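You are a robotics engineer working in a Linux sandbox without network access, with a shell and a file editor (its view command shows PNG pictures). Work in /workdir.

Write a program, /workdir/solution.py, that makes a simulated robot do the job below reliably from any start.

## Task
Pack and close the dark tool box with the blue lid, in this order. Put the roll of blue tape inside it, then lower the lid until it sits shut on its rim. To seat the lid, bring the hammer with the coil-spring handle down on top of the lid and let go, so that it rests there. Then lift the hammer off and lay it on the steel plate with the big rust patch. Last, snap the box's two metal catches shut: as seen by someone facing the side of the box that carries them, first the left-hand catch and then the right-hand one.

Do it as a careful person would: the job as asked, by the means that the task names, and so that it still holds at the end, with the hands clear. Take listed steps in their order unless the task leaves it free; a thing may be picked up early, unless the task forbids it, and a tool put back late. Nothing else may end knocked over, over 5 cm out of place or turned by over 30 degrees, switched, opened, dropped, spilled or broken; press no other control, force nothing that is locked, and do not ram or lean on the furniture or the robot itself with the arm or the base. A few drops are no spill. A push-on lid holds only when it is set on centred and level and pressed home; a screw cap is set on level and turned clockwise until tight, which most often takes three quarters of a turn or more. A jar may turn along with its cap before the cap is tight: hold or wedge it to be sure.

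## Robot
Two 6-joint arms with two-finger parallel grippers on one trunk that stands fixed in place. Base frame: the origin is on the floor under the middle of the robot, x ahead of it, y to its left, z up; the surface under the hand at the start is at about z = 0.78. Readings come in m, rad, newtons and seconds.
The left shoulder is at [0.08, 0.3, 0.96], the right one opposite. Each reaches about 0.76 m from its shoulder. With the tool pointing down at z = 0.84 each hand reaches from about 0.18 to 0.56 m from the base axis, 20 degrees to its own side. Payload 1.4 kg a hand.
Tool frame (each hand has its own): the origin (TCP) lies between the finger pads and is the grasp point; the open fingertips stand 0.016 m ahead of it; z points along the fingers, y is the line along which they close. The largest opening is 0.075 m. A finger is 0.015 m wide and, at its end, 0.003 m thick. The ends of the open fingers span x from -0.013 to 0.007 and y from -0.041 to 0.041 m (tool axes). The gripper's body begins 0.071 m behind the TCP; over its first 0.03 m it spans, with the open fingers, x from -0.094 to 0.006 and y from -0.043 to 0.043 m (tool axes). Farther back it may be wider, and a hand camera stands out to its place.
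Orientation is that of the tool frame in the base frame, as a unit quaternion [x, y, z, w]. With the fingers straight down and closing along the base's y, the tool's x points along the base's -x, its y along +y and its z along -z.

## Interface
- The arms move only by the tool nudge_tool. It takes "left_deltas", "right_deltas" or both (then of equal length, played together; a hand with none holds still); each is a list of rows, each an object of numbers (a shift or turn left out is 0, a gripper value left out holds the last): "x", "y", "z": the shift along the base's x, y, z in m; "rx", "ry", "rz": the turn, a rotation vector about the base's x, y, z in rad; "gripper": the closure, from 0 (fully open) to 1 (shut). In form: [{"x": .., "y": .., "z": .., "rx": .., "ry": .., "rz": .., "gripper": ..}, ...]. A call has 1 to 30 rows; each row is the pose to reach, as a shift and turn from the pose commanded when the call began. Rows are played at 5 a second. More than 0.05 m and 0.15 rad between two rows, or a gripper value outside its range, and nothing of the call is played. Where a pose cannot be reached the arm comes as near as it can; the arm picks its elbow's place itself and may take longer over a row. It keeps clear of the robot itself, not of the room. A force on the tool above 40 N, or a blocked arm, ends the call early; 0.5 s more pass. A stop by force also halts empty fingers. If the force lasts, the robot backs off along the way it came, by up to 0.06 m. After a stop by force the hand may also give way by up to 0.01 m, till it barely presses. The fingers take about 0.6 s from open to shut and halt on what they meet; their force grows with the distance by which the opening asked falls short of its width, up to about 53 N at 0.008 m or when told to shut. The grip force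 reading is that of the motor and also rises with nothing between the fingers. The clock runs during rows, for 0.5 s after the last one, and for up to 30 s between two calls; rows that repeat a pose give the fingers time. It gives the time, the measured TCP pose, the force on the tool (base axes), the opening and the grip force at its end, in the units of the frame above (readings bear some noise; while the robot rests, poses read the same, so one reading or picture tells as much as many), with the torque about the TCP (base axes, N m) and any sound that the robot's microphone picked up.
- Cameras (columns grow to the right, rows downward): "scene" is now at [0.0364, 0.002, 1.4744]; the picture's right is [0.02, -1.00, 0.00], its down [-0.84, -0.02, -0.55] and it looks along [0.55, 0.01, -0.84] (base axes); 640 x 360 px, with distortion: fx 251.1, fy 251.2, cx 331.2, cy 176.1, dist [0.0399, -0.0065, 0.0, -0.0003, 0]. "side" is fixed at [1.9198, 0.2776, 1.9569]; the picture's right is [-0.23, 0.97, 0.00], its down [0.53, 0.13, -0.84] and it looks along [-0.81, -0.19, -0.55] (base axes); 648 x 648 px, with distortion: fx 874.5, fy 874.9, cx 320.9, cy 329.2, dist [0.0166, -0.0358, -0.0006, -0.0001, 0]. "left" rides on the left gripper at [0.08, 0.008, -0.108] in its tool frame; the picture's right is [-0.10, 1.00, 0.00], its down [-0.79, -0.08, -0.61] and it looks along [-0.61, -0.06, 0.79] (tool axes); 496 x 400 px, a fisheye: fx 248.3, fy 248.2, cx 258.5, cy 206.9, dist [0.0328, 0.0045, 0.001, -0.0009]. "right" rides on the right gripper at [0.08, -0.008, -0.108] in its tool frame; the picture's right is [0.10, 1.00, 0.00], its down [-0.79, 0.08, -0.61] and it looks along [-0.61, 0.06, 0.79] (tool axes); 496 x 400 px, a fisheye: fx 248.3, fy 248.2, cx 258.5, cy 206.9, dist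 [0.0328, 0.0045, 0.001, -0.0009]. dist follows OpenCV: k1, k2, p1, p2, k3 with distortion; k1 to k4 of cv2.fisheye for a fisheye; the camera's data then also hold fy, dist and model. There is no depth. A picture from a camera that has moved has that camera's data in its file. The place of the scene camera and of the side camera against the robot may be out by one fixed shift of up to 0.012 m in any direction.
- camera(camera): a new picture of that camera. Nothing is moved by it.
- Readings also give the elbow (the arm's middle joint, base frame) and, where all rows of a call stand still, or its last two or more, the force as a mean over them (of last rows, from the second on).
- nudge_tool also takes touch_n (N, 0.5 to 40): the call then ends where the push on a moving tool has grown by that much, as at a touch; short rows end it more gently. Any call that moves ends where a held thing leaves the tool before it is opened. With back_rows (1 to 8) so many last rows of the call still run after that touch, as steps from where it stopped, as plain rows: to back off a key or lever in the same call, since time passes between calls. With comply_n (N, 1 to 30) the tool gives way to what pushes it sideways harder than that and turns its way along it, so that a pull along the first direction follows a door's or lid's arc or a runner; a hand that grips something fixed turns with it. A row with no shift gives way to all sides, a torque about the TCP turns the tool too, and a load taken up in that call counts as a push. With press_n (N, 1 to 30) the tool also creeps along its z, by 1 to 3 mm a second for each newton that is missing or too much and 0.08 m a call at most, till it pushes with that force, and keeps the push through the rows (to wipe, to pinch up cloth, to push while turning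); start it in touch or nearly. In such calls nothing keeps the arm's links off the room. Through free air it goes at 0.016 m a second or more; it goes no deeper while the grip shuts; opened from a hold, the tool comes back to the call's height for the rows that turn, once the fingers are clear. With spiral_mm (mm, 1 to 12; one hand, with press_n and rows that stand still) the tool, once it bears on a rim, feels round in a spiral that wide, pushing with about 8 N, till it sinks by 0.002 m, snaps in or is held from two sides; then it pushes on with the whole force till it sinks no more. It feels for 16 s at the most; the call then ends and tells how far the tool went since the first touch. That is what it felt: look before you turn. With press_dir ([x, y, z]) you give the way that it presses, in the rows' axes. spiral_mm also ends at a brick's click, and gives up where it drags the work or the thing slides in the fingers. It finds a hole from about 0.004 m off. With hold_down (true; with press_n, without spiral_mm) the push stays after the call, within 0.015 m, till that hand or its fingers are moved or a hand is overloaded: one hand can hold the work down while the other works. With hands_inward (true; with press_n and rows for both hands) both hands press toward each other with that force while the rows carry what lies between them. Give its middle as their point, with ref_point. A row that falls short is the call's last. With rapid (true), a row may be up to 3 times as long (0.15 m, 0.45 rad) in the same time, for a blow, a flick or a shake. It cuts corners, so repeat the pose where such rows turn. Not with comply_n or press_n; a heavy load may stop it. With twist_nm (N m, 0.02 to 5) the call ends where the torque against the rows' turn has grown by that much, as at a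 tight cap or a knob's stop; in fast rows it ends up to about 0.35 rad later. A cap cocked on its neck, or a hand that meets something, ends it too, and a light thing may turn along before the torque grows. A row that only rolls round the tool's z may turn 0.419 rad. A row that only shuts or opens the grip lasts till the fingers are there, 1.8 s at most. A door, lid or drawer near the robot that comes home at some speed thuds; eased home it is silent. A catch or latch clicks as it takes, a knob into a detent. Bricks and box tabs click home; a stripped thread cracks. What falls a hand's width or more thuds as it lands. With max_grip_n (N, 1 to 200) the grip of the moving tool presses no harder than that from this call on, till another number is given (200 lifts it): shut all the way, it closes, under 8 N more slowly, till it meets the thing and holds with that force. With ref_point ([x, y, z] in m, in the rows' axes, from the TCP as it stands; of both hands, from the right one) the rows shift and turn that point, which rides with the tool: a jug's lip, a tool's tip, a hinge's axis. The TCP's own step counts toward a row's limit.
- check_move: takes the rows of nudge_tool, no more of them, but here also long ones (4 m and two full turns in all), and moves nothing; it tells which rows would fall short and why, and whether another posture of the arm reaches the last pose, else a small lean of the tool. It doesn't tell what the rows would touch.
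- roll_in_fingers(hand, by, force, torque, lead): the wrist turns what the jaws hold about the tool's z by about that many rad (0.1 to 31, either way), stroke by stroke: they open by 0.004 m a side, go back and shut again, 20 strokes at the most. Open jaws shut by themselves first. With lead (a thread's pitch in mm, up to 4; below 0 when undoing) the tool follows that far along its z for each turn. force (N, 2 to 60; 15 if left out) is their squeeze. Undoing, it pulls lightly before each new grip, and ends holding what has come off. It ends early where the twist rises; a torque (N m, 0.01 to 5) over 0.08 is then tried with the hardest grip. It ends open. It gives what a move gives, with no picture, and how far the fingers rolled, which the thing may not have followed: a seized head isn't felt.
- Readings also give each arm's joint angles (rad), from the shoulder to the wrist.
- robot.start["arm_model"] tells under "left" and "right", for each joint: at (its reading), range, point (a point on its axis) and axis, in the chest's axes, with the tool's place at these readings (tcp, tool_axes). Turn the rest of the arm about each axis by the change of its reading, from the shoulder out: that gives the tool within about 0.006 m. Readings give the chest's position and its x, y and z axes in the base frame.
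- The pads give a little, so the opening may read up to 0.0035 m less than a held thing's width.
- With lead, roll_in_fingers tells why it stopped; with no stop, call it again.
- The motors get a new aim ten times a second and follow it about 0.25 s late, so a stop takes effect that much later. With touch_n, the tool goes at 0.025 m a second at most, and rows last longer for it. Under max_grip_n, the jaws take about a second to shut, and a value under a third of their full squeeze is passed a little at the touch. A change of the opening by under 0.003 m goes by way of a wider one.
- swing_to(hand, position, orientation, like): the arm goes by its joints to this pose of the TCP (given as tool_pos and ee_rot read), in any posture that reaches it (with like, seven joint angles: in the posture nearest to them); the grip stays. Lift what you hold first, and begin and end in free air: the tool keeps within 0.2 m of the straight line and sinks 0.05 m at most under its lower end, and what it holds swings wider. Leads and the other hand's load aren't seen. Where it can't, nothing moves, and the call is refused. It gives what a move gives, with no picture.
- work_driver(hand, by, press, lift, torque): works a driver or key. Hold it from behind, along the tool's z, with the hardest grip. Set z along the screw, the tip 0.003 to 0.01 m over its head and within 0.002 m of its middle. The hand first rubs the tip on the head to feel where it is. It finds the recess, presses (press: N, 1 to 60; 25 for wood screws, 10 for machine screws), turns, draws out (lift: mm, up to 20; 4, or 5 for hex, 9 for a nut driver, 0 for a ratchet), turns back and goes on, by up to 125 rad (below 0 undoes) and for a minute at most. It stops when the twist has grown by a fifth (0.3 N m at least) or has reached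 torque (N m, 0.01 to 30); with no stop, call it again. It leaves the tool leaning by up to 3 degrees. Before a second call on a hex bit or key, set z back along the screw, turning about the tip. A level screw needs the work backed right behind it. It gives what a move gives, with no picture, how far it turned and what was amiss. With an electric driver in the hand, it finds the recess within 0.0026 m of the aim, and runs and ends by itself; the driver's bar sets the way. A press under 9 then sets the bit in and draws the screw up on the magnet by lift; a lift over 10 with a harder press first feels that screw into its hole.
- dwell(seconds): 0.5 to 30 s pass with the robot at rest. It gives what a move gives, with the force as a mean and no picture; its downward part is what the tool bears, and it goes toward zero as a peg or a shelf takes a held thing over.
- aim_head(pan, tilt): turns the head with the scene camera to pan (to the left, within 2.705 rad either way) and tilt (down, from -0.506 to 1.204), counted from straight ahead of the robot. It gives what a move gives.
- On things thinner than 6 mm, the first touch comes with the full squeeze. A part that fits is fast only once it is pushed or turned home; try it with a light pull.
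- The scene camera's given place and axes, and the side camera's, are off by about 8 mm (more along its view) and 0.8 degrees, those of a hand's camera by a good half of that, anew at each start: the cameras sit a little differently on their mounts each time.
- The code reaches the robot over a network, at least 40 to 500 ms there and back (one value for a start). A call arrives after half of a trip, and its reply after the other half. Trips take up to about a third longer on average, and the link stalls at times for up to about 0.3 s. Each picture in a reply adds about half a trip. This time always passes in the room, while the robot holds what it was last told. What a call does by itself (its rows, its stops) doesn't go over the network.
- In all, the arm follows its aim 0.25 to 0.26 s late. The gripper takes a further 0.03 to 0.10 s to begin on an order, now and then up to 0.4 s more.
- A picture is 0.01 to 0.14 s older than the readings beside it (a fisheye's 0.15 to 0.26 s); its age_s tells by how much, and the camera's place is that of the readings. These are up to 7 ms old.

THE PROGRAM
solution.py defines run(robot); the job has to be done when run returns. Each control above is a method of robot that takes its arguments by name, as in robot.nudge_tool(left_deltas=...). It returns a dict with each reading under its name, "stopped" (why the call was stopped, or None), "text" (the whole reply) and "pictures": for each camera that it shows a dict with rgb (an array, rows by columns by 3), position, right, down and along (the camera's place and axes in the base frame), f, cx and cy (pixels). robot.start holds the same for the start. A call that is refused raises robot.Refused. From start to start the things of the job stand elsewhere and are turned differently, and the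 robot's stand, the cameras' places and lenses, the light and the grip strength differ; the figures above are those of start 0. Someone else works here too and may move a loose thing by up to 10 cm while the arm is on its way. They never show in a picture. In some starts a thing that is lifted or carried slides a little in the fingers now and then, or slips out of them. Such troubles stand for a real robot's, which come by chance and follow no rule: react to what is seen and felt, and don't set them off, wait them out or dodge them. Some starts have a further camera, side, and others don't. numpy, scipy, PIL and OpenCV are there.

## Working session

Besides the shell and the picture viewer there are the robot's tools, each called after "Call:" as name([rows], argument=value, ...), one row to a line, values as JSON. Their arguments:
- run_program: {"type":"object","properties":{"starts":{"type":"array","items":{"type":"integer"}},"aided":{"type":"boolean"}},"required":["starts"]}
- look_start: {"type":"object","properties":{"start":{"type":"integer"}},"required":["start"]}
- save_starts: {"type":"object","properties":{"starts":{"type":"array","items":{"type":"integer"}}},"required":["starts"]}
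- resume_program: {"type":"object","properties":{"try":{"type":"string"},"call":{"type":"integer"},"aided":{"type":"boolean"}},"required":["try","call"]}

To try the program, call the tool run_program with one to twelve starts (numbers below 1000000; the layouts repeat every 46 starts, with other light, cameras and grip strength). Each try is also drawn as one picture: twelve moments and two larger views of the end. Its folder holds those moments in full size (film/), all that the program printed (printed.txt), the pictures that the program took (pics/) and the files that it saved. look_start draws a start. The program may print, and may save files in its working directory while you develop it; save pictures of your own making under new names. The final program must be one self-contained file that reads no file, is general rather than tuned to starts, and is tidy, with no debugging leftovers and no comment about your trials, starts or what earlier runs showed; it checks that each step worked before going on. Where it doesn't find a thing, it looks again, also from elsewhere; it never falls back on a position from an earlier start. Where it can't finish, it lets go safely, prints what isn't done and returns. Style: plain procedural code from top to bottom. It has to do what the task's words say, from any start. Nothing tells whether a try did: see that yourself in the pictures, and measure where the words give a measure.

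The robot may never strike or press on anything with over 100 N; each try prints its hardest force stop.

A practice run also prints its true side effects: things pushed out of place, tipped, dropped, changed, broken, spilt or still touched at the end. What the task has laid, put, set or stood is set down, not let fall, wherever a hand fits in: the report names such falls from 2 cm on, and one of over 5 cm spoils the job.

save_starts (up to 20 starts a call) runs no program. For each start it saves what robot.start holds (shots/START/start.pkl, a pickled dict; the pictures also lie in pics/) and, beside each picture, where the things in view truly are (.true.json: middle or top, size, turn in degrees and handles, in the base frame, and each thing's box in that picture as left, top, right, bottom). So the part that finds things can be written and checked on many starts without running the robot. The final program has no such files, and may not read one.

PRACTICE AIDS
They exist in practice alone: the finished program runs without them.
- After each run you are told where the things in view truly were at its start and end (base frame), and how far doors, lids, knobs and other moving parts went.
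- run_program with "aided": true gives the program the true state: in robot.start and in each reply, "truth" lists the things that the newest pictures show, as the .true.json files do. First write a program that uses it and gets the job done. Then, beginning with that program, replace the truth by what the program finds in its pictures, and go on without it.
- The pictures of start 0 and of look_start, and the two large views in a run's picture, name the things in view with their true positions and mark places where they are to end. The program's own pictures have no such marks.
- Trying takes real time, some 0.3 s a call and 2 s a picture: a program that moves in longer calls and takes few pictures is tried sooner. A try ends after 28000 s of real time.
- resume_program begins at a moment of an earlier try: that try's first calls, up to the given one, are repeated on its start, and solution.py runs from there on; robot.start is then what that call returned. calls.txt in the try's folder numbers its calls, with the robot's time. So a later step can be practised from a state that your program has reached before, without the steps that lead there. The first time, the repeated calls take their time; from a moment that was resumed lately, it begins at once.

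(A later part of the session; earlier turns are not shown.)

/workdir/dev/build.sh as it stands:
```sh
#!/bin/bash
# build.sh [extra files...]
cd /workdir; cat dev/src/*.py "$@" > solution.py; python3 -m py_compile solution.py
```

```bash
cd /workdir/dev/src && cat 60_plans.py 70_finding.py
```

```text
# ---------------------------------------------------------------- choosing grips and places

def astride(heading, pitch, tilt):
    """The tool with its fingers on either side of a level bar: pitched towards the bar's heading, tilted about it."""
    return turn(2, heading) @ turn(0, tilt) @ turn(1, -pitch) @ DOWN


def hold_of(name, choice):
    """The tool's place and axes in a loose thing's own frame, with the fingertips down on what the thing lies on.

    The choice for the tape holds side, pitch and heading; for the hammer it holds side, pitch, tilt and place.
    """
    side = np.where(choice[..., 0] < 0, -1, 1)
    if name == "tape":
        rot = astride(choice[..., 2], choice[..., 1], 0.0)
        return side[..., None] * (TAPE_OUTER + TAPE_INNER) / 2 * rot[..., 1] + 0.017 * Z, rot
    rot = astride(np.where(side < 0, np.pi, 0), choice[..., 1], choice[..., 2])
    return stack(choice[..., 3], 0, SHAFT_HEIGHT) - (0.005 + 0.006 * np.abs(choice[..., 2:3])) * rot[..., 2], rot


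def tool_at(pose, hold):
    return to_base(pose, hold[0]), turn(2, pose[..., 3]) @ hold[1]


def backed_off(hand, tcp, rot):
    """The tool's pose once it is drawn out along its fingers, and somewhat upward."""
    return raised(hand, tcp - 0.04 * rot[:, 2], rot, 0.05)


def level_with(tcp, rot, by):
    """A point behind the tool at the same height."""
    return tcp - by * unit(rot[..., 2] * [1, 1, 0])


def over_box(w, pose, margin=0.0):
    return np.all(np.abs(to_own(w["box"], pose[..., :3])[..., :2]) < BOX_HALF + margin, -1)


def headroom(w, pose):
    """How far a thing at a pose is lifted before it is carried: off the lid, out of the box, or off the bench."""
    return np.where(pose[..., 2] > BENCH + BOX_HEIGHT, 0.065, np.where(over_box(w, pose), BOX_HEIGHT + 0.03, 0.085))


def above(hand, pose, hold, rise):
    """The tool's pose at a height over a hold on a thing, leant further where the elbow would straighten.

    A straight arm can't tell the forces on it.
    """
    tcp, rot = raised(hand, *tool_at(pose, hold), rise)
    rots = leant(hand, tcp, rot, np.linspace(0, 0.2, 21))
    return tcp, rots[np.minimum(joint_angles(hand, tcp, rots)[1], 0.018).argmax()]


def poised(w, hand, pose, hold):
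    """The tool's pose at full headroom over a hold on a thing."""
    return above(hand, pose, hold, headroom(w, pose))


def leant(hand, tcp, rot, angle):
    """The tool's axes when it leans away from the shoulder by an angle, which eases the reach."""
    lean = angle[..., None] * unit(np.cross(tcp - ARM_ROOT[hand], Z))
    return Rotation.from_rotvec(lean.reshape(-1, 3)).as_matrix().reshape(lean.shape + (3,)) @ rot


def raised(hand, tcp, rot, rise):
    """A pose of the tool above another. Higher up it leans more."""
    rise = np.asarray(rise)
    return tcp + rise[..., None] * Z, leant(hand, tcp, rot, 2.2 * excess(rise - 0.025))


def visit_cost(w, hand, pose, hold, blocks, opening):
    """How awkward it is to come down to a hold on a thing at a pose. The top is reached before the hand has looked."""
    tcp, rot = tool_at(pose, hold)
    rises = np.array([[0.0], [0.025], [0.06], [1.0]]).clip(0, headroom(w, pose))
    doubts = np.array([0, 0, 0, 0.012])[:, None, None]
    return awkwardness(hand, *raised(hand, tcp, rot, rises), tool_balls(opening), blocks, doubts).max(0)


def hammer_hold_cost(choice):
    """Near the point of balance, with the camera well clear of the coil or the head, and little tilt."""
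    point, rot = hold_of("hammer", choice)
    gap = distance_to(hammer_blocks(np.zeros(4)), point + apply(rot, CAMERA)) - 0.022
    return (100 * excess(0.012 - gap) + 30 * excess(0.028 - gap) + 0.3 * ((choice[:, 3] - BALANCE_AT) / 0.025) ** 2
            + 1.5 * choice[:, 2] ** 2 + 0.2 * choice[:, 1] ** 2)


def cheapest(plans):
    return min(plans, key=lambda plan: plan.cost)


def plan_tape(w):
    """The hand, its grip on the wall of the roll, and the roll's place in the box."""
    blocks = obstacles(w, ["tape"])
    walls = [(centre, axes, half + 0.005) for centre, axes, half in box_blocks(w, w["lid"])]

    def place(rows):
        return stack(rows[..., 3], rows[..., 4], BOX_FLOOR, rows[..., 5] - rows[..., 2])

    def cost(rows):
        hold = hold_of("tape", rows)
        return (visit_cost(w, hand, w["tape"], hold, blocks, OPENING["tape"])
                + visit_cost(w, hand, within(w["box"], place(rows)), hold, walls, 0.036)
                + 0.2 * rows[:, 1] ** 2 + 5 * np.abs(rows[:, 4]))

    plans = []
    for hand, side in itertools.product(HANDS, (-1, 1)):
        low, high = [side, -0.45, -3.6, -0.12, -0.025, -2.4], [side, 0.8, 3.6, 0.1, 0.025, 2.4]
        row, value = minimise(cost, low, high, 60, 60, 1800)
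        plans.append(Plan(value, hand, hold_of("tape", row), place(row), hold_of("tape", row)))
    return cheapest(plans)


def balanced_on(x, y, z, yaw):
    """The hammer's pose with its point of balance over a point."""
    return stack(x - BALANCE_AT * np.cos(yaw), y - BALANCE_AT * np.sin(yaw), z, yaw)


def unsteadiness(pose):
    """0 where the hammer, at a pose in the box's frame, has head and coil well on the lid and keeps off the bar."""
    def beyond(points, margin):
        own = to_base(pose[:, None], np.array(points, float))[..., :2]
        return excess(np.abs(own) - (BOX_HALF - margin)).sum((1, 2))

    bar = block(np.zeros(4), [0, 0, 0], [0.083, BAR_HALF[1], 1])
    gap = distance_to([bar], to_base(pose[:, None], hammer_line())).min(1)
    bearing, ends = [[HEAD_AT, 0, 0], [-0.04, 0, 0]], [[COIL_FROM, 0, 0], [HEAD_AT, -0.04, 0], [HEAD_AT, 0.04, 0]]
    return 100 * beyond(bearing, 0.02) + 15 * beyond(bearing, 0.04) + 3 * beyond(ends, 0.01) + 100 * excess(0.032 - gap)


def plan_carry(w, hand, support, low, high, level, place_cost, then=None):
    """Plans, one for each quarter turn, to take the hammer to a place (within bounds, at a level) on a support.

    The hammer may be set down rolled a little. If another hand is to take it on from there, that must be easy too.
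    """
    blocks = obstacles(w, ["hammer"])

    def place(rows):
        return balanced_on(rows[..., 0], rows[..., 1], level, rows[..., 2])

    def rolled(rows):
        return hold_of("hammer", rows[..., 4:8] + stack(0, 0, rows[..., 3], 0))

    def cost(rows):
        goal = within(support, place(rows))
        total = (visit_cost(w, hand, w["hammer"], hold_of("hammer", rows[:, 4:8]), blocks, OPENING["hammer"])
                 + visit_cost(w, hand, goal, rolled(rows), blocks, 0.025)
                 + hammer_hold_cost(rows[:, 4:8]) + 2 * np.abs(rows[:, 3]) + place_cost(place(rows)))
        if then is not None:
            total += visit_cost(w, then, goal, hold_of("hammer", rows[:, 8:]), blocks, OPENING["hammer"])
            total += hammer_hold_cost(rows[:, 8:])
        return total

    holds = 1 if then is None else 2
    bests = [minimise(cost, [*low, yaw - 0.9, -0.25] + holds * HOLD_LOW, [*high, yaw + 0.9, 0.25] + holds * HOLD_HIGH,
                      50, 45 * holds, 1200) for yaw in np.radians([0, 90, 180, 270])]
    return [Plan(value, hand, hold_of("hammer", row[4:8]), place(row), rolled(row)) for row, value in bests]


def crowding(w, pose, clutter):
    """How near the hammer, at a pose, comes to the box and to other things on the bench."""
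    parts = to_base(pose[:, None], hammer_line())
    return 50 * excess(0.055 - distance_to(obstacles(w, ["hammer"]), parts).min(1)) + 1.5 * clutter(parts).max(1)


def plan_seating(w, hands=HANDS):
    """The hammer's way onto the lid, to a place where the right hand can take it."""
    return cheapest(plan for hand in hands
                    for plan in plan_carry(w, hand, w["box"], [-0.18, -0.08], [0.0, 0.08], BOX_HEIGHT + LID_HEIGHT,
                                           unsteadiness, "right" if hand == "left" else None))


def plan_relay(w, clutter):
    """The hammer's way to a place beside the box, within the bench as it is known, for the right hand to go on from."""
    known = np.vstack([w["bench"], to_base(w["hammer"], hammer_line()), to_base(w["box"], body_solid())])
    sides = ConvexHull(known[:, :2]).equations

    def place_cost(place):
        goal = within(w["box"], place)
        bearing = to_base(goal[:, None], stack([HEAD_AT, -0.08], 0, 0))[..., :2]
        outside = (bearing @ sides[:, :2].T + sides[:, 2]).max((1, 2))
        return crowding(w, goal, clutter) + 100 * excess(outside + 0.01)

    plans = plan_carry(w, "left", w["box"], [-0.45, -0.1], [-0.1, 0.35], 0.0, place_cost, "right")
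    onward = [plan_seating({**w, "hammer": within(w["box"], plan.place)}, ["right"]) for plan in plans]
    return cheapest(plan._replace(cost=max(plan.cost, seating.cost)) for plan, seating in zip(plans, onward))


def plan_laying(w, clutter):
    """The hammer's way onto the plate, with its point of balance near the middle, and by choice lengthwise."""
    def place_cost(place):
        off = length(to_base(place, 0.7 * BALANCE_AT * X)[:, :2])
        return crowding(w, within(w["plate"], place), clutter) + 0.4 * np.sin(place[:, 3]) ** 4 + 30 * off

    return cheapest(plan_carry(w, "right", w["plate"], [-0.012, -0.012], [0.012, 0.012], PLATE_HEIGHT, place_cost))


def lid_grip(box, angle, choice):
    """The tool's pose on the lid's bar. A choice holds the place along it, pitch, and tilt when open, ajar and shut."""
    stations = [0, 0.7, LID_AJAR, LID_OPEN]
    shares = [np.interp(angle, stations, knots) for knots in ([0, 0, 0, 1], [0, 0, 1, 0], [1, 0, 0, 0])]
    tcp = to_base(box, on_lid(angle, BAR + stack(choice[..., 0], 0, 0)))
    return tcp, astride(box[3], choice[..., 1], angle + choice[..., 2:] @ shares)


def plan_lid(w):
    """The right hand's grip on the bar, for the whole way down."""
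    balls, others = tool_balls(0.045)[16:], obstacles(w, ["box"])
    stations = [(w["lid"], STANDOFF), (w["lid"], 0), (LID_AJAR, 0), (1.05, 0), (0.7, 0), (0.35, 0), (0, 0)]

    def cost(choices):
        costs = []
        for angle, back in stations:
            tcp, rot = lid_grip(w["box"], angle, choices)
            costs.append(awkwardness("right", tcp - back * rot[..., 2], rot, balls, box_blocks(w, angle) + others))
        return np.max(costs, 0) + np.mean(costs, 0) + choices[:, 2:] ** 2 @ [0.8, 5, 2]

    return minimise(cost, [-0.045, 0, -0.8, -0.4, -0.1], [0.03, 0.85, 0.1, 0.2, 0.8], 40, 35, 300)


def push_poses(box, stroke, choice):
    """The tool's places, from a standoff on, and its axes, for the corner of its fingertips to follow a stroke.

    The stroke is given in the box's frame. A choice holds a shift along the box, and the tool's heading, dip and roll.
    """
    shift, heading, dip, roll = choice.T
    own = turn(2, heading) @ turn(1, dip - np.pi / 2) @ DOWN @ turn(2, roll)
    corner = apply(own, np.array([-0.003, 0, FINGERTIP])) - stack(shift, 0.01 * np.abs(own[..., 1, 0]), 0)
    tcps, rot = [to_base(box, point - corner) for point in stroke], turn(2, box[3]) @ own
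    return np.array([level_with(tcps[0], rot, STANDOFF)] + tcps), rot


def plan_push(w, stroke, pushed, near=None):
    """The left hand's posture for a stroke that pushes the box or one of its catches; if need be, near a given one."""
    before, during, balls = obstacles(w), obstacles(w, [pushed]), tool_balls(0.0)

    def cost(choices):
        tcps, rot = push_poses(w["box"], stroke, choices)
        costs = np.r_[awkwardness("left", tcps[:2], rot, balls, before),
                      awkwardness("left", tcps[2:5], rot, balls, during, 0.008)]
        return costs.max(0) + 2 * excess(choices[:, 2] - 0.35) + 0.4 * (1 + np.sin(choices[:, 1])) - 20 * choices[:, 0]

    low, high = np.array([-0.012, -1.7, -0.1, -2.0]), np.array([0.0, 0.0, 0.7, 2.0])
    if near is not None:
        low, high = np.maximum(low, near - 0.15), np.minimum(high, near + 0.15)
    return minimise(cost, low, high, 50, 50, 1200)


def plan_turning(w, side):
    """The least angle, of a few degrees, by which the box must be turned for the left hand to get well at a catch."""
    far_end = BOX_HALF[0] * X
    for angle in np.radians([0, 4, 7, 10]):
        turned = within(w["box"], np.r_[far_end - turn(2, angle) @ far_end, angle])
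        if plan_push({**w, "box": turned}, CATCH_PIVOTS[side] + CATCH_STROKE, side)[1] < 0.35:
            break
    return angle


# ---------------------------------------------------------------- finding things

def views(w):
    """Pictures of the bench for as long as more are wanted: from the head, turned several ways, then from the hands."""
    pan, tilt = w["robot"].start["head pan, tilt"]
    for aside in (0.0, 0.45, -0.45):
        if abs(w["reading"]["head pan, tilt"][0] - pan - aside) > 0.1:
            w["reading"] = w["robot"].aim_head(pan=pan + aside, tilt=tilt)
        yield look(w, "scene")
    for hand, side in zip(HANDS, (1, -1)):
        for x, y, height, pitch in ((0.22, 0.15, 0.3, 0.45), (0.22, 0.45, 0.3, 0.45), (0.42, 0.3, 0.37, 0.75)):
            go(w, hand, np.array([x, side * y, BENCH + height]), astride(0.0, pitch, 0.0))
            yield look(w, hand)


def find_box(w):
    """Find the box and the angle of its lid. Gives the picture that shows it."""
    for pic in views(w):
        fits = []
        for lid in sorted((0.0, 1.2, 1.4, 1.6, LID_OPEN), key=lambda angle: abs(angle - w["lid"])):
            if not fits or fits[0][1] < 0.8:
                fits.append((*fit_box(pic, spot_box(pic, lid), lid)[:2], lid))
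        pose, score, lid = max(fits, key=lambda fit: fit[1])
        if score > 0.6:
            w["box"], w["lid"] = np.r_[pose[:2], BENCH, pose[3]], lid
            return pic
    raise Unfinished("the tool box can't be found")


def find(w, name):
    """Find a loose thing, on the bench or in or on the box. Gives the picture that shows it.

    A doubtful find is taken only once other views have shown nothing better.
    """
    spot = {"tape": spot_tape, "hammer": spot_hammer, "plate": spot_plate}[name]
    finds = []
    for count, pic in enumerate(views(w)):
        finds.append((*spot(without_box(w, pic), np.array([0.52, 0, BENCH]), 0.7), pic))
        if name != "plate":
            level = BOX_FLOOR if w["lid"] > 0 else BOX_HEIGHT + LID_HEIGHT
            finds.append((*spot(pic, w["box"][:3] + level * Z, 0.2), pic))
        if w[name] is not None:
            pose, rating = spot(pic, w[name][:3], 0.04)
            finds.append((pose, rating + 0.2, pic))
        pose, rating, pic = max(finds, key=lambda found: found[1])
        if rating > max(0.8 - 0.05 * count, 0.6):
            w[name] = pose
            return pic
    raise Unfinished("the %s can't be found" % name)


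def sight(w, camera, name, shift=0.018, reach=0.035):
    """Look closely at a thing whose place is known to within a shift. Gives the pose to aim that camera's hand at.

    A thing seen beyond some reach from its place counts as moved, which calls for a new plan. With each mishap it gets
    likelier that the hand is off instead.
    """
    pic, believed = look(w, camera), w[name]
    on_box = over_box(w, believed, 0.02)
    if not on_box:
        pic = without_box(w, pic)
    edges_of, twist, enough = {"box": (partial(box_edges, lid=w["lid"]), 0.04, 0.45),
                               "tape": (tape_edges, 1e-4, 0.5),
                               "hammer": (partial(hammer_edges, on_box=on_box), 0.06, 0.45),
                               "plate": (plate_edges, 0.1, 0.6)}[name]
    lengthwise = shift / (3 if name == "hammer" else 1)     # a picture tells little of the place along a shaft
    guess = believed
    for _ in range(3):
        pose, score, _ = fit_edges(pic, guess, edges_of, [lengthwise, shift, 0.006, twist])
        last, guess = guess, np.r_[pose[:2], believed[2], pose[3]]
        if length(guess[:2] - last[:2]) < 1.3 * shift:
            break
    if score < enough or length(guess[:2] - believed[:2]) > reach + 0.008 * w["mishaps"]:
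        raise Unfinished("the %s isn't where it was" % name)
    w[name] = guess
    return pose


def sight_past_load(w, hand, name):
    """Look at the box or the plate. Where the hand's load hides it, what the head has seen of it must serve."""
    try:
        return sight(w, hand, name, 0.01)
    except Unfinished:
        return sight(w, "scene", name) if name == "box" else w[name]


def get_bearings(w):
    """Find the box and clear the arms away. The box's shape, and a closer look, tell how the head's camera is off."""
    find_box(w)
    park(w, *HANDS)
    pic = find_box(w)
    from_head, _, change = fit_box(pic, w["box"], w["lid"])
    go(w, "left", to_base(from_head, np.array([-0.2, 0.13, 0.2])), astride(from_head[3] - 0.4, 0.5, 0.0))
    sight(w, "left", "box", reach=0.07)
    if pic["name"] == "scene":
        w["head turn"] += change[4:] @ pic["axes"]
        w["head shift"] += 0.7 * (w["box"][:3] + HAND_BIAS * Y - from_head[:3]) - change[2] * Z
    park(w, "left")
```

```bash
cd /workdir/dev/src && cat 80_steps.py
```

```text
# ---------------------------------------------------------------- taking and putting

def check_held(w):
    hand, name, _ = w["held"]
    if not 0.5 < opening_now(w, hand) / THICKNESS[name] < 1.7:
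        raise Unfinished("the %s isn't well between the fingers" % name)


def take(w, hand, name, hold):
    """Come down on a loose thing, looking on the way, grip it with the fingertips on its support, and lift it."""
    grip(w, hand, OPENING[name])
    go(w, hand, *poised(w, hand, w[name], hold))
    pose = sight(w, hand, name)
    try:
        slide(w, hand, *above(hand, pose, hold, 0.045), tolerance=0.012)
        pose = sight(w, hand, name, 0.008)
        tcp, rot = above(hand, pose, hold, 0.022)
        hold = hold[0], turn(2, -pose[3]) @ rot
        slide(w, hand, tcp, rot, tolerance=0.003)
        if not touch_down(w, hand, 3, tcp[2] - 0.022):
            raise Unfinished("the fingers didn't get down beside the %s" % name)
        grip(w, hand, THICKNESS[name] + 0.012)
        press(w, hand, 3, 0.8)
        if not 0.5 < grip(w, hand, 0.0) / THICKNESS[name] < 1.7:
            raise Unfinished("the fingers missed the %s" % name)
        w["held"] = (hand, name, hold)
    finally:
        if w["held"] is None:
            grip(w, hand, OPENING[name])
        slide(w, hand, *poised(w, hand, pose, hold), tolerance=0.015)
    check_held(w)


def set_down(w, pose, hold, anywhere=False):
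    """Lower what is held from above a pose until it bears there, let go, and rise again."""
    hand, name, _ = w["held"]
    tcp, rot = above(hand, pose, hold, 0.025)
    try:
        slide(w, hand, *above(hand, pose, hold, 0.055), tolerance=0.012)
        slide(w, hand, tcp, rot, tolerance=0.008)
        if not touch_down(w, hand, 7, tcp[2] - 0.025) and not anywhere:
            raise Unfinished("the %s didn't come to rest where it should" % name)
        grip(w, hand, THICKNESS[name] + 0.018)
        w["held"], w[name] = None, pose
    finally:
        slide(w, hand, *above(hand, pose, hold, 0.045))
        slide(w, hand, *poised(w, hand, pose, hold), tolerance=0.015)


def move(w, name, support, plan):
    """Take a loose thing to its place in the frame of the box or the plate. The hand stays above it."""
    _, hand, hold, place, (point, rot) = plan
    take(w, hand, name, hold)
    final_hold = point, rot @ hold[1].T @ w["held"][2][1]     # the tool may have leant further than planned
    go(w, hand, *poised(w, hand, within(w[support], place), final_hold))
    check_held(w)
    set_down(w, within(sight_past_load(w, hand, support), place), final_hold)
    w[name] = within(w[support], place)                       # at its true height, without the hand's error


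def recover(w):
    """After a mishap: set what is still held back where it came from, and draw the arms away."""
    if w["held"] is not None:
        hand, name, hold = w["held"]
        if grip(w, hand, 0.0) < 0.003:
            w["held"] = None
        else:
            go(w, hand, *poised(w, hand, w[name], hold))
            set_down(w, w[name], hold, anywhere=True)
    park(w, *HANDS)


# ---------------------------------------------------------------- the job

def pack_tape(w):
    """Put the roll on the floor of the box. The box's wall may hide it from the head there, so the hand looks."""
    find_box(w)
    find(w, "tape")
    if not over_box(w, w["tape"]):
        w["bench"] = to_base(w["tape"], ring(TAPE_OUTER, 0))
        plan = plan_tape(w)
        move(w, "tape", "box", plan)
        sight(w, plan.hand, "box")
        sight(w, plan.hand, "tape")
        park(w, plan.hand)
        if not over_box(w, w["tape"], 0.025 - TAPE_OUTER):
            raise Unfinished("the tape isn't in the box")


def swing_lid(w, box, choice, start, end, speed):
    tcps, rots = zip(*(lid_grip(box, angle, choice) for angle in np.linspace(start, end, 16)))
    follow(w, "right", np.array(tcps), np.array(rots), speed)


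def shut_lid(w):
    """Ease the lid over its dead point with the fingers astride its bar, then grip the bar and lower it to the rim."""
    find_box(w)
    if w["lid"] == 0:
        return
    choice = plan_lid(w)[0]
    grip(w, "right", 0.055)
    tcp, rot = lid_grip(w["box"], w["lid"], choice)
    go(w, "right", tcp - STANDOFF * rot[:, 2], rot)
    box = sight(w, "right", "box")
    tcp, rot = lid_grip(box, w["lid"], choice)
    try:
        slide(w, "right", tcp - 0.03 * rot[:, 2], rot)
        slide(w, "right", tcp, rot, 0.05)
        ajar = min(LID_AJAR, w["lid"] - 0.05)
        swing_lid(w, box, choice, w["lid"], ajar, 0.04)
        w["lid"] = ajar
        if not 0.015 < grip(w, "right", 0.0, 25) < 0.03:
            raise Unfinished("the lid's bar isn't between the fingers")
        for start, end, speed in ((ajar, 0.4, 0.06), (0.4, 0.2, 0.025), (0.2, -0.03, 0.008)):
            swing_lid(w, box, choice, start, end, speed)
        press(w, "right", 5, 1.2)
        w["lid"] = 0.0
    finally:
        grip(w, "right", 0.045)
        tcp, rot = tool_pose(w, "right")
        slide(w, "right", *backed_off("right", tcp, rot), tolerance=0.02)
    park(w, "right")
    find_box(w)
    if w["lid"] > 0:
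        raise Unfinished("the lid isn't shut")


def find_hammer(w):
    """Draw the arms away and find the box and the hammer. Gives the picture that shows the hammer."""
    park(w, *HANDS)
    find_box(w)
    return find(w, "hammer")


def rests_on_lid(w):
    return w["hammer"][2] > BENCH + BOX_HEIGHT and over_box(w, to_base(w["hammer"], BALANCE_AT * X))


def seat_lid(w):
    """Rest the hammer on the lid. Where one grip won't serve from the bench to the lid, lay it down on the way."""
    clutter = clutter_near(without_box(w, find_hammer(w)), w["box"], w["hammer"])
    if rests_on_lid(w):
        return
    plan = plan_seating(w)
    if plan.cost > 1.1:
        relay = plan_relay(w, clutter)
        if relay.cost < plan.cost - 0.3:
            move(w, "hammer", "box", relay)
            find_hammer(w)
            plan = plan_seating(w)
    move(w, "hammer", "box", plan)
    find_hammer(w)
    if not rests_on_lid(w):
        raise Unfinished("the hammer doesn't rest on the lid")


def lies_on_plate(w):
    """Whether the hammer's point of balance is well within the plate, and its middle too."""
    own = to_own(w["plate"], to_base(w["hammer"], np.array([BALANCE_AT * X, 0 * X])))
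    return np.all(np.abs(own[:, :2]) < PLATE_HALF - np.array([[0.025], [0.008]]))


def lay_hammer(w):
    """Take the hammer off the lid and lay it on the plate."""
    find_hammer(w)
    clutter = clutter_near(without_box(w, find(w, "plate")), w["plate"], w["hammer"])
    if not lies_on_plate(w):
        plan = plan_laying(w, clutter)
        if plan.cost > 2 and not rests_on_lid(w):
            seat_lid(w)                           # it has come to lie beyond the right hand's reach
            plan = plan_laying(w, clutter)
        move(w, "hammer", "plate", plan)
        find_hammer(w)
        find(w, "plate")
        if not lies_on_plate(w):
            raise Unfinished("the hammer doesn't lie well on the plate")
    w["heard"] = ""


def push(w, stroke, pushed):
    """Lead the left hand's shut fingertips along a stroke at the box, till it ends, jams or brings a click.

    The soft wrist yields to what it pushes, so the tool is sent on a little at a time from where it has got to.
    Tells whether it got to the end.
    """
    choice, cost = plan_push(w, stroke, pushed)
    if cost > 3:
        raise Unfinished("the left hand can't get at the box")
    grip(w, "left", 0.0, 20)
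    tcps, rot = push_poses(w["box"], stroke, choice)
    go(w, "left", tcps[0], rot)
    box = sight(w, "left", "box")
    tcps, rot = push_poses(box, stroke, plan_push({**w, "box": box}, stroke, pushed, choice)[0])
    way = np.r_[0, np.cumsum(length(np.diff(tcps, axis=0)))]
    marks = stack(*(np.interp(np.linspace(0, way[-1], round(way[-1] / 0.006)), way, axis) for axis in tcps.T))
    slide(w, "left", marks[0], rot, tolerance=0.008)
    try:
        progress = []
        while "click" not in w["heard"] and len(progress) < 30:
            gaps = length(marks - tool_pose(w, "left")[0])
            progress.append(gaps.argmin())
            if progress[-1] == len(marks) - 1:
                return True
            stalled = len(progress) > 7 and progress[-1] <= progress[-8]
            if stalled or w["reading"]["left_contact_force"][2] < -11 or gaps.min() > 0.035:
                break
            slide(w, "left", marks[min(progress[-1] + (2 if gaps.min() < 0.008 else 1), len(marks) - 1)], rot, 0.05)
        return False
    finally:
        tcp = level_with(tool_pose(w, "left")[0], rot, 0.05) + 0.025 * turn(2, box[3])[:, 1]
        slide(w, "left", tcp, rot, tolerance=0.015)


def turn_box(w, angle):
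    """Push the box round by a small angle, so that its catches face the left arm better."""
    stroke = np.array([TURNING_SPOT, TURNING_SPOT - angle * (BOX_HALF[0] - TURNING_SPOT[0]) * Y])
    push(w, stroke, "box")
    w["turned"] = True
    park(w, "left")
    find_box(w)


def snap_catch(w, side):
    """Flip a catch up until it clicks. If the arm can't get square to it, first turn the box a little."""
    if "click" not in w["heard"]:
        find_box(w)
        angle = 0 if w["turned"] else plan_turning(w, side)
        if angle > 0:
            turn_box(w, angle)
        stroke = CATCH_PIVOTS[side] + CATCH_STROKE + w["leverage"] * Y
        w["leverage"] += 0.007                    # the next stroke runs farther out after a jam, and in after a miss
        if push(w, stroke, side):
            w["leverage"] -= 0.013
    if "click" not in w["heard"]:
        raise Unfinished("the %s catch hasn't taken" % side)
    w["heard"], w["leverage"] = "", 0.0
    w["open catches"].remove(side)


def attempt(w, aim, step):
    """Do a step and tell whether it went well. Whatever goes wrong, the program must go on to let go safely."""
    try:
        step(w)
        return True
    except Exception as trouble:
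        print("Trouble, trying to %s: %s" % (aim, trouble))
        return False


def run(robot):
    w = {"robot": robot, "reading": robot.start, "heard": "", "held": None, "mishaps": 0,
         "head shift": np.zeros(3), "head turn": np.zeros(3),
         "box": None, "tape": None, "hammer": None, "plate": None, "bench": np.zeros((0, 3)),
         "lid": LID_OPEN, "open catches": ["left", "right"], "turned": False, "leverage": 0.0}
    steps = [("find the tool box", get_bearings), ("put the tape in the box", pack_tape), ("shut the lid", shut_lid),
             ("rest the hammer on the lid", seat_lid), ("lay the hammer on the plate", lay_hammer),
             ("snap the left catch", partial(snap_catch, side="left")),
             ("snap the right catch", partial(snap_catch, side="right")), ("draw the hands clear", recover)]
    for index, (aim, step) in enumerate(steps):
        for mishaps in range(6):
            w["mishaps"] = mishaps
            if attempt(w, aim, step):
                print("Done:", aim)
                break
            for _ in range(3):
                if attempt(w, "let go and draw back", recover):
                    break
        else:
            print("Not done:", "; ".join(aim for aim, _ in steps[index:]))
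            return
```

```bash
cd /workdir && dev/build.sh dev/devwrap.py && wc -l solution.py
```

```text
1620 solution.py
```

Call:
run_program(starts=[305,232,227,136,57,351], aided=true)

```text
start 305: the program ran to its end; ended at 470 s after 213 calls; force stops 0; side effects: none; picture: runs/019_start305/film.png
truly, at the start (base frame, m): masking tape middle [0.308, 0.072, 0.792], turned -47.0 degrees; tool box middle [0.654, 0.052, 0.841], turned 160.0 degrees; tool box lid middle [0.593, -0.112, 0.998], turned to 105.0 degrees (shut 0.0, open 105.0); chipping hammer middle [0.455, 0.354, 0.794], turned -20.0 degrees; rusty base plate middle [0.453, -0.232, 0.784], turned -103.0 degrees; left tool box catch middle [0.804, 0.134, 0.879], turned to 90.0 degrees (shut 0.0, open 90.0); right tool box catch middle [0.594, 0.212, 0.879], turned to 90.0 degrees (shut 0.0, open 90.0); tube offcut middle [0.51, -0.47, 0.792], turned 110.0 degrees; tube offcut middle [0.595, -0.45, 0.792], turned -170.0 degrees; tube offcut middle [0.55, -0.535, 0.792], turned 150.0 degrees; fine grinding disc middle [0.498, 0.57, 0.789], turned 120.0 degrees; small bolt middle [0.374, 0.65, 0.784], turned 90.0 degrees; small bolt middle [0.414, 0.65, 0.784], turned 90.0 degrees; offcut tin middle [0.55, -0.67, 0.835], turned 90.0 degrees; coarse grinding disc middle [0.807, 0.333, 0.797], turned -171.0 degrees; wire brush middle [0.65, 0.6, 0.8], turned 90.0 degrees
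truly, at the end (base frame, m): masking tape middle [0.638, 0.026, 0.796], turned 9.0 degrees; tool box middle [0.647, 0.018, 0.841], turned 167.0 degrees; tool box lid middle [0.647, 0.02, 0.947], turned to -0.0 degrees (shut 0.0, open 105.0); chipping hammer middle [0.461, -0.212, 0.801], turned -125.0 degrees; rusty base plate middle [0.453, -0.232, 0.784], turned -103.0 degrees; left tool box catch middle [0.782, 0.103, 0.901], turned to 0.0 degrees (shut 0.0, open 90.0); right tool box catch middle [0.563, 0.154, 0.901], turned to 0.0 degrees (shut 0.0, open 90.0); vice jaw middle [0.198, -0.71, 0.85], slid to -0.0 (shut 0.0, open 0.08); vice screw bar middle [0.123, -0.71, 0.826], turned to -0.0 degrees (shut 0.0, open 200.0); small bolt middle [0.374, 0.65, 0.784], turned 90.0 degrees; socket switch middle [0.274, 0.795, 0.834], turned to 10.0 degrees (shut -10.0, open 10.0); small bolt middle [0.414, 0.65, 0.784], turned 90.0 degrees; tube offcut middle [0.51, -0.47, 0.792], turned 110.0 degrees; fine grinding disc middle [0.498, 0.57, 0.789], turned 120.0 degrees; tube offcut middle [0.55, -0.535, 0.792], turned 150.0 degrees; offcut tin middle [0.55, -0.67, 0.835], turned 90.0 degrees
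truly, parts that move: tool box lid turns from 0 (shut) to 105 (open) degrees: 105 at the start, -0 to 105 on the way, -0 at the end; left tool box catch turns from 0 (shut) to 90 (open) degrees: 90 at the start, 0 to 90 on the way, 0 at the end; right tool box catch turns from 0 (shut) to 90 (open) degrees: 90 at the start, -0 to 90 on the way, 0 at the end; socket switch turns from -10 (shut) to 10 (open) degrees: 10 at the start, 10 to 10 on the way, 10 at the end; vice jaw slides from 0 (shut) to 80 (open) mm: -0 at the start, -0 to -0 on the way, -0 at the end; vice screw bar turns from 0 (shut) to 200 (open) degrees: -0 at the start, -0 to -0 on the way, -0 at the end; spindle lock button slides from 0 (shut) to 4 (open) mm: -0 at the start, -0 to -0 on the way, -0 at the end; grinder switch slides from 0 (shut) to 10 (open) mm: -0 at the start, -0 to -0 on the way, -0 at the end
Trouble, trying to lay the hammer on the plate: the fingers didn't get down beside the hammer
Trouble, trying to snap the right catch: the box isn't where it was

start 232: the program ran to its end; ended at 480 s after 187 calls; force stops 0; side effects: none; picture: runs/019_start232/film.png
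truly, at the start (base frame, m): masking tape middle [0.344, 0.015, 0.792], turned -102.0 degrees; tool box middle [0.643, -0.091, 0.841], turned 168.0 degrees; tool box lid middle [0.605, -0.261, 0.998], turned to 105.0 degrees (shut 0.0, open 105.0); chipping hammer middle [0.457, 0.253, 0.794], turned -19.0 degrees; rusty base plate middle [0.513, -0.391, 0.784], turned -152.0 degrees; left tool box catch middle [0.78, 0.011, 0.879], turned to 90.0 degrees (shut 0.0, open 90.0); right tool box catch middle [0.562, 0.06, 0.879], turned to 90.0 degrees (shut 0.0, open 90.0); fine grinding disc middle [0.498, 0.47, 0.789], turned 120.0 degrees; small bolt middle [0.414, 0.55, 0.784], turned 90.0 degrees; small bolt middle [0.374, 0.55, 0.784], turned 90.0 degrees; wire brush middle [0.65, 0.5, 0.8], turned 90.0 degrees; tube offcut middle [0.51, -0.57, 0.792], turned 110.0 degrees; fibre sanding disc middle [0.518, 0.631, 0.782], turned 120.0 degrees; fibre sanding disc middle [0.509, 0.641, 0.784], turned 160.0 degrees; tube offcut middle [0.595, -0.55, 0.792], turned -170.0 degrees; flat file middle [0.73, 0.508, 0.789], turned 90.0 degrees
truly, at the end (base frame, m): masking tape middle [0.663, -0.129, 0.796], turned 166.0 degrees; tool box middle [0.649, -0.126, 0.841], turned 177.0 degrees; tool box lid middle [0.65, -0.124, 0.947], turned to -0.0 degrees (shut 0.0, open 105.0); chipping hammer middle [0.544, -0.4, 0.8], turned -152.0 degrees; rusty base plate middle [0.513, -0.391, 0.784], turned -152.0 degrees; left tool box catch middle [0.766, -0.017, 0.901], turned to 0.0 degrees (shut 0.0, open 90.0); right tool box catch middle [0.543, -0.007, 0.901], turned to 0.0 degrees (shut 0.0, open 90.0); socket switch middle [0.274, 0.695, 0.834], turned to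 10.0 degrees (shut -10.0, open 10.0); small bolt middle [0.374, 0.55, 0.784], turned 90.0 degrees; small bolt middle [0.414, 0.55, 0.784], turned 90.0 degrees; vice jaw middle [0.198, -0.81, 0.85], slid to -0.0 (shut 0.0, open 0.08); vice screw bar middle [0.123, -0.81, 0.826], turned to -0.0 degrees (shut 0.0, open 200.0); fine grinding disc middle [0.498, 0.47, 0.789], turned 120.0 degrees; tube offcut middle [0.51, -0.57, 0.792], turned 110.0 degrees; fibre sanding disc middle [0.509, 0.641, 0.784], turned 160.0 degrees; fibre sanding disc middle [0.518, 0.631, 0.782], turned 120.0 degrees
truly, parts that move: tool box lid turns from 0 (shut) to 105 (open) degrees: 105 at the start, -0 to 105 on the way, -0 at the end; left tool box catch turns from 0 (shut) to 90 (open) degrees: 90 at the start, -0 to 90 on the way, 0 at the end; right tool box catch turns from 0 (shut) to 90 (open) degrees: 90 at the start, -0 to 90 on the way, 0 at the end; socket switch turns from -10 (shut) to 10 (open) degrees: 10 at the start, 10 to 10 on the way, 10 at the end; vice screw bar turns from 0 (shut) to 200 (open) degrees: -0 at the start, -0 to -0 on the way, -0 at the end; vice jaw slides from 0 (shut) to 80 (open) mm: -0 at the start, -0 to -0 on the way, -0 at the end; spindle lock button slides from 0 (shut) to 4 (open) mm: -0 at the start, -0 to -0 on the way, -0 at the end; grinder switch slides from 0 (shut) to 10 (open) mm: -0 at the start, -0 to -0 on the way, -0 at the end

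start 227: the program ran to its end; ended at 405 s after 175 calls; force stops 0; side effects: none; picture: runs/019_start227/film.png
truly, at the start (base frame, m): masking tape middle [0.358, 0.05, 0.792], turned -156.0 degrees; tool box middle [0.668, -0.12, 0.841], turned 180.0 degrees; tool box lid middle [0.668, -0.295, 0.998], turned to 105.0 degrees (shut 0.0, open 105.0); chipping hammer middle [0.617, 0.154, 0.794], turned -94.0 degrees; rusty base plate middle [0.507, -0.477, 0.784], turned 68.0 degrees; left tool box catch middle [0.78, 0.01, 0.879], turned to 90.0 degrees (shut 0.0, open 90.0); right tool box catch middle [0.556, 0.01, 0.879], turned to 90.0 degrees (shut 0.0, open 90.0); fine grinding disc middle [0.548, 0.42, 0.789], turned 120.0 degrees; small bolt middle [0.424, 0.5, 0.784], turned 90.0 degrees; small bolt middle [0.464, 0.5, 0.784], turned 90.0 degrees; fibre sanding disc middle [0.568, 0.581, 0.782], turned 120.0 degrees; fibre sanding disc middle [0.559, 0.591, 0.784], turned 160.0 degrees; wire brush middle [0.7, 0.45, 0.8], turned 90.0 degrees; fibre sanding disc middle [0.588, 0.634, 0.781], turned 90.0 degrees; tube offcut middle [0.56, -0.62, 0.792], turned 110.0 degrees; flat file middle [0.78, 0.458, 0.789], turned 90.0 degrees
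truly, at the end (base frame, m): masking tape middle [0.648, -0.134, 0.796], turned 168.0 degrees; tool box middle [0.656, -0.125, 0.841], turned 179.0 degrees; tool box lid middle [0.656, -0.123, 0.947], turned to -0.0 degrees (shut 0.0, open 105.0); chipping hammer middle [0.498, -0.49, 0.8], turned 79.0 degrees; rusty base plate middle [0.507, -0.477, 0.784], turned 68.0 degrees; left tool box catch middle [0.77, -0.013, 0.901], turned to 0.0 degrees (shut 0.0, open 90.0); right tool box catch middle [0.546, -0.009, 0.901], turned to 0.0 degrees (shut 0.0, open 90.0); socket switch middle [0.324, 0.645, 0.834], turned to 10.0 degrees (shut -10.0, open 10.0); grinder plug middle [0.325, 0.73, 0.842], turned 90.0 degrees; small bolt middle [0.424, 0.5, 0.784], turned 90.0 degrees; small bolt middle [0.464, 0.5, 0.784], turned 90.0 degrees; vice jaw middle [0.248, -0.86, 0.85], slid to -0.0 (shut 0.0, open 0.08); vice screw bar middle [0.173, -0.86, 0.826], turned to -0.0 degrees (shut 0.0, open 200.0); fine grinding disc middle [0.548, 0.42, 0.789], turned 120.0 degrees; fibre sanding disc middle [0.559, 0.591, 0.784], turned 160.0 degrees; fibre sanding disc middle [0.568, 0.581, 0.782], turned 120.0 degrees
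truly, parts that move: tool box lid turns from 0 (shut) to 105 (open) degrees: 105 at the start, -0 to 105 on the way, -0 at the end; left tool box catch turns from 0 (shut) to 90 (open) degrees: 90 at the start, -0 to 90 on the way, 0 at the end; right tool box catch turns from 0 (shut) to 90 (open) degrees: 90 at the start, -0 to 90 on the way, 0 at the end; vice jaw slides from 0 (shut) to 80 (open) mm: -0 at the start, -0 to -0 on the way, -0 at the end; vice screw bar turns from 0 (shut) to 200 (open) degrees: -0 at the start, -0 to -0 on the way, -0 at the end; socket switch turns from -10 (shut) to 10 (open) degrees: 10 at the start, 10 to 10 on the way, 10 at the end; spindle lock button slides from 0 (shut) to 4 (open) mm: -0 at the start, -0 to -0 on the way, -0 at the end; grinder switch slides from 0 (shut) to 10 (open) mm: -0 at the start, -0 to -0 on the way, -0 at the end

start 136: the program ran to its end; ended at 394 s after 145 calls; force stops 0; side effects: chipping hammer was let fall 5 cm into its place; picture: runs/019_start136/film.png
truly, at the start (base frame, m): masking tape middle [0.342, 0.1, 0.792], turned 90.0 degrees; tool box middle [0.549, -0.07, 0.841], turned 180.0 degrees; tool box lid middle [0.549, -0.245, 0.998], turned to 105.0 degrees (shut 0.0, open 105.0); chipping hammer middle [0.577, 0.201, 0.794], turned -137.0 degrees; rusty base plate middle [0.518, -0.288, 0.784], turned 33.0 degrees; left tool box catch middle [0.661, 0.06, 0.879], turned to 90.0 degrees (shut 0.0, open 90.0); right tool box catch middle [0.437, 0.06, 0.879], turned to 90.0 degrees (shut 0.0, open 90.0); small bolt middle [0.474, 0.55, 0.784], turned 90.0 degrees; fine grinding disc middle [0.598, 0.47, 0.789], turned 120.0 degrees; small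 bolt middle [0.514, 0.55, 0.784], turned 90.0 degrees; tube offcut middle [0.695, -0.55, 0.792], turned -170.0 degrees; socket switch middle [0.374, 0.695, 0.834], turned to 10.0 degrees (shut -10.0, open 10.0); fibre sanding disc middle [0.618, 0.631, 0.782], turned 120.0 degrees; fibre sanding disc middle [0.609, 0.641, 0.784], turned 160.0 degrees; vice jaw middle [0.298, -0.81, 0.85], slid to -0.0 (shut 0.0, open 0.08); wire brush middle [0.75, 0.5, 0.8], turned 90.0 degrees
truly, at the end (base frame, m): masking tape middle [0.535, -0.091, 0.796], turned 49.0 degrees; tool box middle [0.55, -0.069, 0.841], turned -180.0 degrees; tool box lid middle [0.55, -0.067, 0.947], turned to -0.0 degrees (shut 0.0, open 105.0); chipping hammer middle [0.543, -0.291, 0.8], turned -160.0 degrees; rusty base plate middle [0.518, -0.288, 0.784], turned 33.0 degrees; left tool box catch middle [0.662, 0.046, 0.901], turned to 0.0 degrees (shut 0.0, open 90.0); right tool box catch middle [0.438, 0.045, 0.901], turned to 0.0 degrees (shut 0.0, open 90.0); socket switch middle [0.374, 0.695, 0.834], turned to 10.0 degrees (shut -10.0, open 10.0); small bolt middle [0.474, 0.55, 0.784], turned 90.0 degrees; vice jaw middle [0.298, -0.81, 0.85], slid to -0.0 (shut 0.0, open 0.08); vice screw bar middle [0.223, -0.81, 0.826], turned to -0.0 degrees (shut 0.0, open 200.0); small bolt middle [0.514, 0.55, 0.784], turned 90.0 degrees; fine grinding disc middle [0.598, 0.47, 0.789], turned 120.0 degrees
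truly, parts that move: tool box lid turns from 0 (shut) to 105 (open) degrees: 105 at the start, -0 to 105 on the way, -0 at the end; left tool box catch turns from 0 (shut) to 90 (open) degrees: 90 at the start, -0 to 90 on the way, 0 at the end; right tool box catch turns from 0 (shut) to 90 (open) degrees: 90 at the start, -0 to 90 on the way, 0 at the end; socket switch turns from -10 (shut) to 10 (open) degrees: 10 at the start, 10 to 10 on the way, 10 at the end; vice jaw slides from 0 (shut) to 80 (open) mm: -0 at the start, -0 to -0 on the way, -0 at the end; vice screw bar turns from 0 (shut) to 200 (open) degrees: -0 at the start, -0 to -0 on the way, -0 at the end; spindle lock button slides from 0 (shut) to 4 (open) mm: -0 at the start, -0 to -0 on the way, -0 at the end
Trouble, trying to lay the hammer on the plate: the right hand was stopped: stopped in row 4 (right hand): the held thing left the tool; the commanded pose is now the mea

start 57: the program ran to its end; ended at 377 s after 150 calls; force stops 0; side effects: none; picture: runs/019_start57/film.png
truly, at the start (base frame, m): masking tape middle [0.313, 0.135, 0.792], turned 90.0 degrees; tool box middle [0.52, -0.035, 0.841], turned 180.0 degrees; tool box lid middle [0.52, -0.21, 0.998], turned to 105.0 degrees (shut 0.0, open 105.0); chipping hammer middle [0.503, 0.23, 0.794], turned -91.0 degrees; rusty base plate middle [0.474, -0.343, 0.784], turned 117.0 degrees; left tool box catch middle [0.632, 0.095, 0.879], turned to 90.0 degrees (shut 0.0, open 90.0); right tool box catch middle [0.408, 0.095, 0.879], turned to 90.0 degrees (shut 0.0, open 90.0); fine grinding disc middle [0.498, 0.47, 0.789], turned 120.0 degrees; small bolt middle [0.414, 0.55, 0.784], turned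 90.0 degrees; small bolt middle [0.374, 0.55, 0.784], turned 90.0 degrees; tube offcut middle [0.51, -0.57, 0.792], turned 110.0 degrees; tube offcut middle [0.595, -0.55, 0.792], turned -170.0 degrees; wire brush middle [0.65, 0.5, 0.8], turned 90.0 degrees; fibre sanding disc middle [0.518, 0.631, 0.782], turned 120.0 degrees; fibre sanding disc middle [0.509, 0.641, 0.784], turned 160.0 degrees; tube offcut middle [0.55, -0.635, 0.792], turned 150.0 degrees
truly, at the end (base frame, m): masking tape middle [0.505, -0.057, 0.796], turned 30.0 degrees; tool box middle [0.52, -0.035, 0.841], turned -180.0 degrees; tool box lid middle [0.52, -0.033, 0.947], turned to -0.0 degrees (shut 0.0, open 105.0); chipping hammer middle [0.483, -0.353, 0.8], turned 127.0 degrees; rusty base plate middle [0.474, -0.343, 0.784], turned 117.0 degrees; left tool box catch middle [0.632, 0.079, 0.901], turned to 0.0 degrees (shut 0.0, open 90.0); right tool box catch middle [0.408, 0.079, 0.901], turned to 0.1 degrees (shut 0.0, open 90.0); socket switch middle [0.274, 0.695, 0.834], turned to 10.0 degrees (shut -10.0, open 10.0); small bolt middle [0.374, 0.55, 0.784], turned 90.0 degrees; small bolt middle [0.414, 0.55, 0.784], turned 90.0 degrees; grinder plug middle [0.275, 0.78, 0.842], turned 90.0 degrees; vice jaw middle [0.198, -0.81, 0.85], slid to -0.0 (shut 0.0, open 0.08); fine grinding disc middle [0.498, 0.47, 0.789], turned 120.0 degrees; vice screw bar middle [0.123, -0.81, 0.826], turned to -0.0 degrees (shut 0.0, open 200.0); tube offcut middle [0.51, -0.57, 0.792], turned 110.0 degrees; fibre sanding disc middle [0.509, 0.641, 0.784], turned 160.0 degrees
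truly, parts that move: tool box lid turns from 0 (shut) to 105 (open) degrees: 105 at the start, -0 to 105 on the way, -0 at the end; left tool box catch turns from 0 (shut) to 90 (open) degrees: 90 at the start, -0 to 90 on the way, 0 at the end; right tool box catch turns from 0 (shut) to 90 (open) degrees: 90 at the start, 0.1 to 90 on the way, 0.1 at the end; socket switch turns from -10 (shut) to 10 (open) degrees: 10 at the start, 10 to 10 on the way, 10 at the end; vice jaw slides from 0 (shut) to 80 (open) mm: -0 at the start, -0 to -0 on the way, -0 at the end; vice screw bar turns from 0 (shut) to 200 (open) degrees: -0 at the start, -0 to -0 on the way, -0 at the end; spindle lock button slides from 0 (shut) to 4 (open) mm: -0 at the start, -0 to -0 on the way, -0 at the end; grinder switch slides from 0 (shut) to 10 (open) mm: -0 at the start, -0 to -0 on the way, -0 at the end

start 351: the program ran to its end; ended at 582 s after 242 calls; force stops 0; side effects: none; picture: runs/019_start351/film.png
truly, at the start (base frame, m): masking tape middle [0.308, 0.072, 0.792], turned -47.0 degrees; tool box middle [0.654, 0.052, 0.841], turned 160.0 degrees; tool box lid middle [0.593, -0.112, 0.998], turned to 105.0 degrees (shut 0.0, open 105.0); chipping hammer middle [0.455, 0.354, 0.794], turned -20.0 degrees; rusty base plate middle [0.453, -0.232, 0.784], turned -103.0 degrees; left tool box catch middle [0.804, 0.134, 0.879], turned to 90.0 degrees (shut 0.0, open 90.0); right tool box catch middle [0.594, 0.212, 0.879], turned to 90.0 degrees (shut 0.0, open 90.0); tube offcut middle [0.51, -0.47, 0.792], turned 110.0 degrees; tube offcut middle [0.595, -0.45, 0.792], turned -170.0 degrees; tube offcut middle [0.55, -0.535, 0.792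], turned 150.0 degrees; fine grinding disc middle [0.498, 0.57, 0.789], turned 120.0 degrees; small bolt middle [0.374, 0.65, 0.784], turned 90.0 degrees; small bolt middle [0.414, 0.65, 0.784], turned 90.0 degrees; offcut tin middle [0.55, -0.67, 0.835], turned 90.0 degrees; coarse grinding disc middle [0.807, 0.333, 0.797], turned -171.0 degrees; wire brush middle [0.65, 0.6, 0.8], turned 90.0 degrees
truly, at the end (base frame, m): masking tape middle [0.633, 0.014, 0.796], turned -22.0 degrees; tool box middle [0.639, 0.005, 0.841], turned 165.0 degrees; tool box lid middle [0.64, 0.007, 0.947], turned to -0.0 degrees (shut 0.0, open 105.0); chipping hammer middle [0.466, -0.21, 0.8], turned -125.0 degrees; rusty base plate middle [0.453, -0.232, 0.784], turned -103.0 degrees; left tool box catch middle [0.777, 0.086, 0.901], turned to 0.0 degrees (shut 0.0, open 90.0); right tool box catch middle [0.56, 0.143, 0.901], turned to 0.0 degrees (shut 0.0, open 90.0); vice jaw middle [0.198, -0.71, 0.85], slid to -0.0 (shut 0.0, open 0.08); vice screw bar middle [0.123, -0.71, 0.826], turned to -0.0 degrees (shut 0.0, open 200.0); small bolt middle [0.374, 0.65, 0.784], turned 90.0 degrees; socket switch middle [0.274, 0.795, 0.834], turned to 10.0 degrees (shut -10.0, open 10.0); small bolt middle [0.414, 0.65, 0.784], turned 90.0 degrees; tube offcut middle [0.51, -0.47, 0.792], turned 110.0 degrees; fine grinding disc middle [0.498, 0.57, 0.789], turned 120.0 degrees; tube offcut middle [0.55, -0.535, 0.792], turned 150.0 degrees; offcut tin middle [0.55, -0.67, 0.835], turned 90.0 degrees
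truly, parts that move: tool box lid turns from 0 (shut) to 105 (open) degrees: 105 at the start, -0 to 105 on the way, -0 at the end; left tool box catch turns from 0 (shut) to 90 (open) degrees: 90 at the start, 0 to 90 on the way, 0 at the end; right tool box catch turns from 0 (shut) to 90 (open) degrees: 90 at the start, -0 to 90 on the way, 0 at the end; socket switch turns from -10 (shut) to 10 (open) degrees: 10 at the start, 10 to 10 on the way, 10 at the end; vice jaw slides from 0 (shut) to 80 (open) mm: -0 at the start, -0 to -0 on the way, -0 at the end; vice screw bar turns from 0 (shut) to 200 (open) degrees: -0 at the start, -0 to -0 on the way, -0 at the end; spindle lock button slides from 0 (shut) to 4 (open) mm: -0 at the start, -0 to -0 on the way, -0 at the end; grinder switch slides from 0 (shut) to 10 (open) mm: -0 at the start, -0 to -0 on the way, -0 at the end
Trouble, trying to lay the hammer on the plate: the right hand was stopped: stopped in row 4 (right hand): the held thing left the tool; the commanded pose is now the mea
Trouble, trying to snap the left catch: the left catch hasn't taken
```

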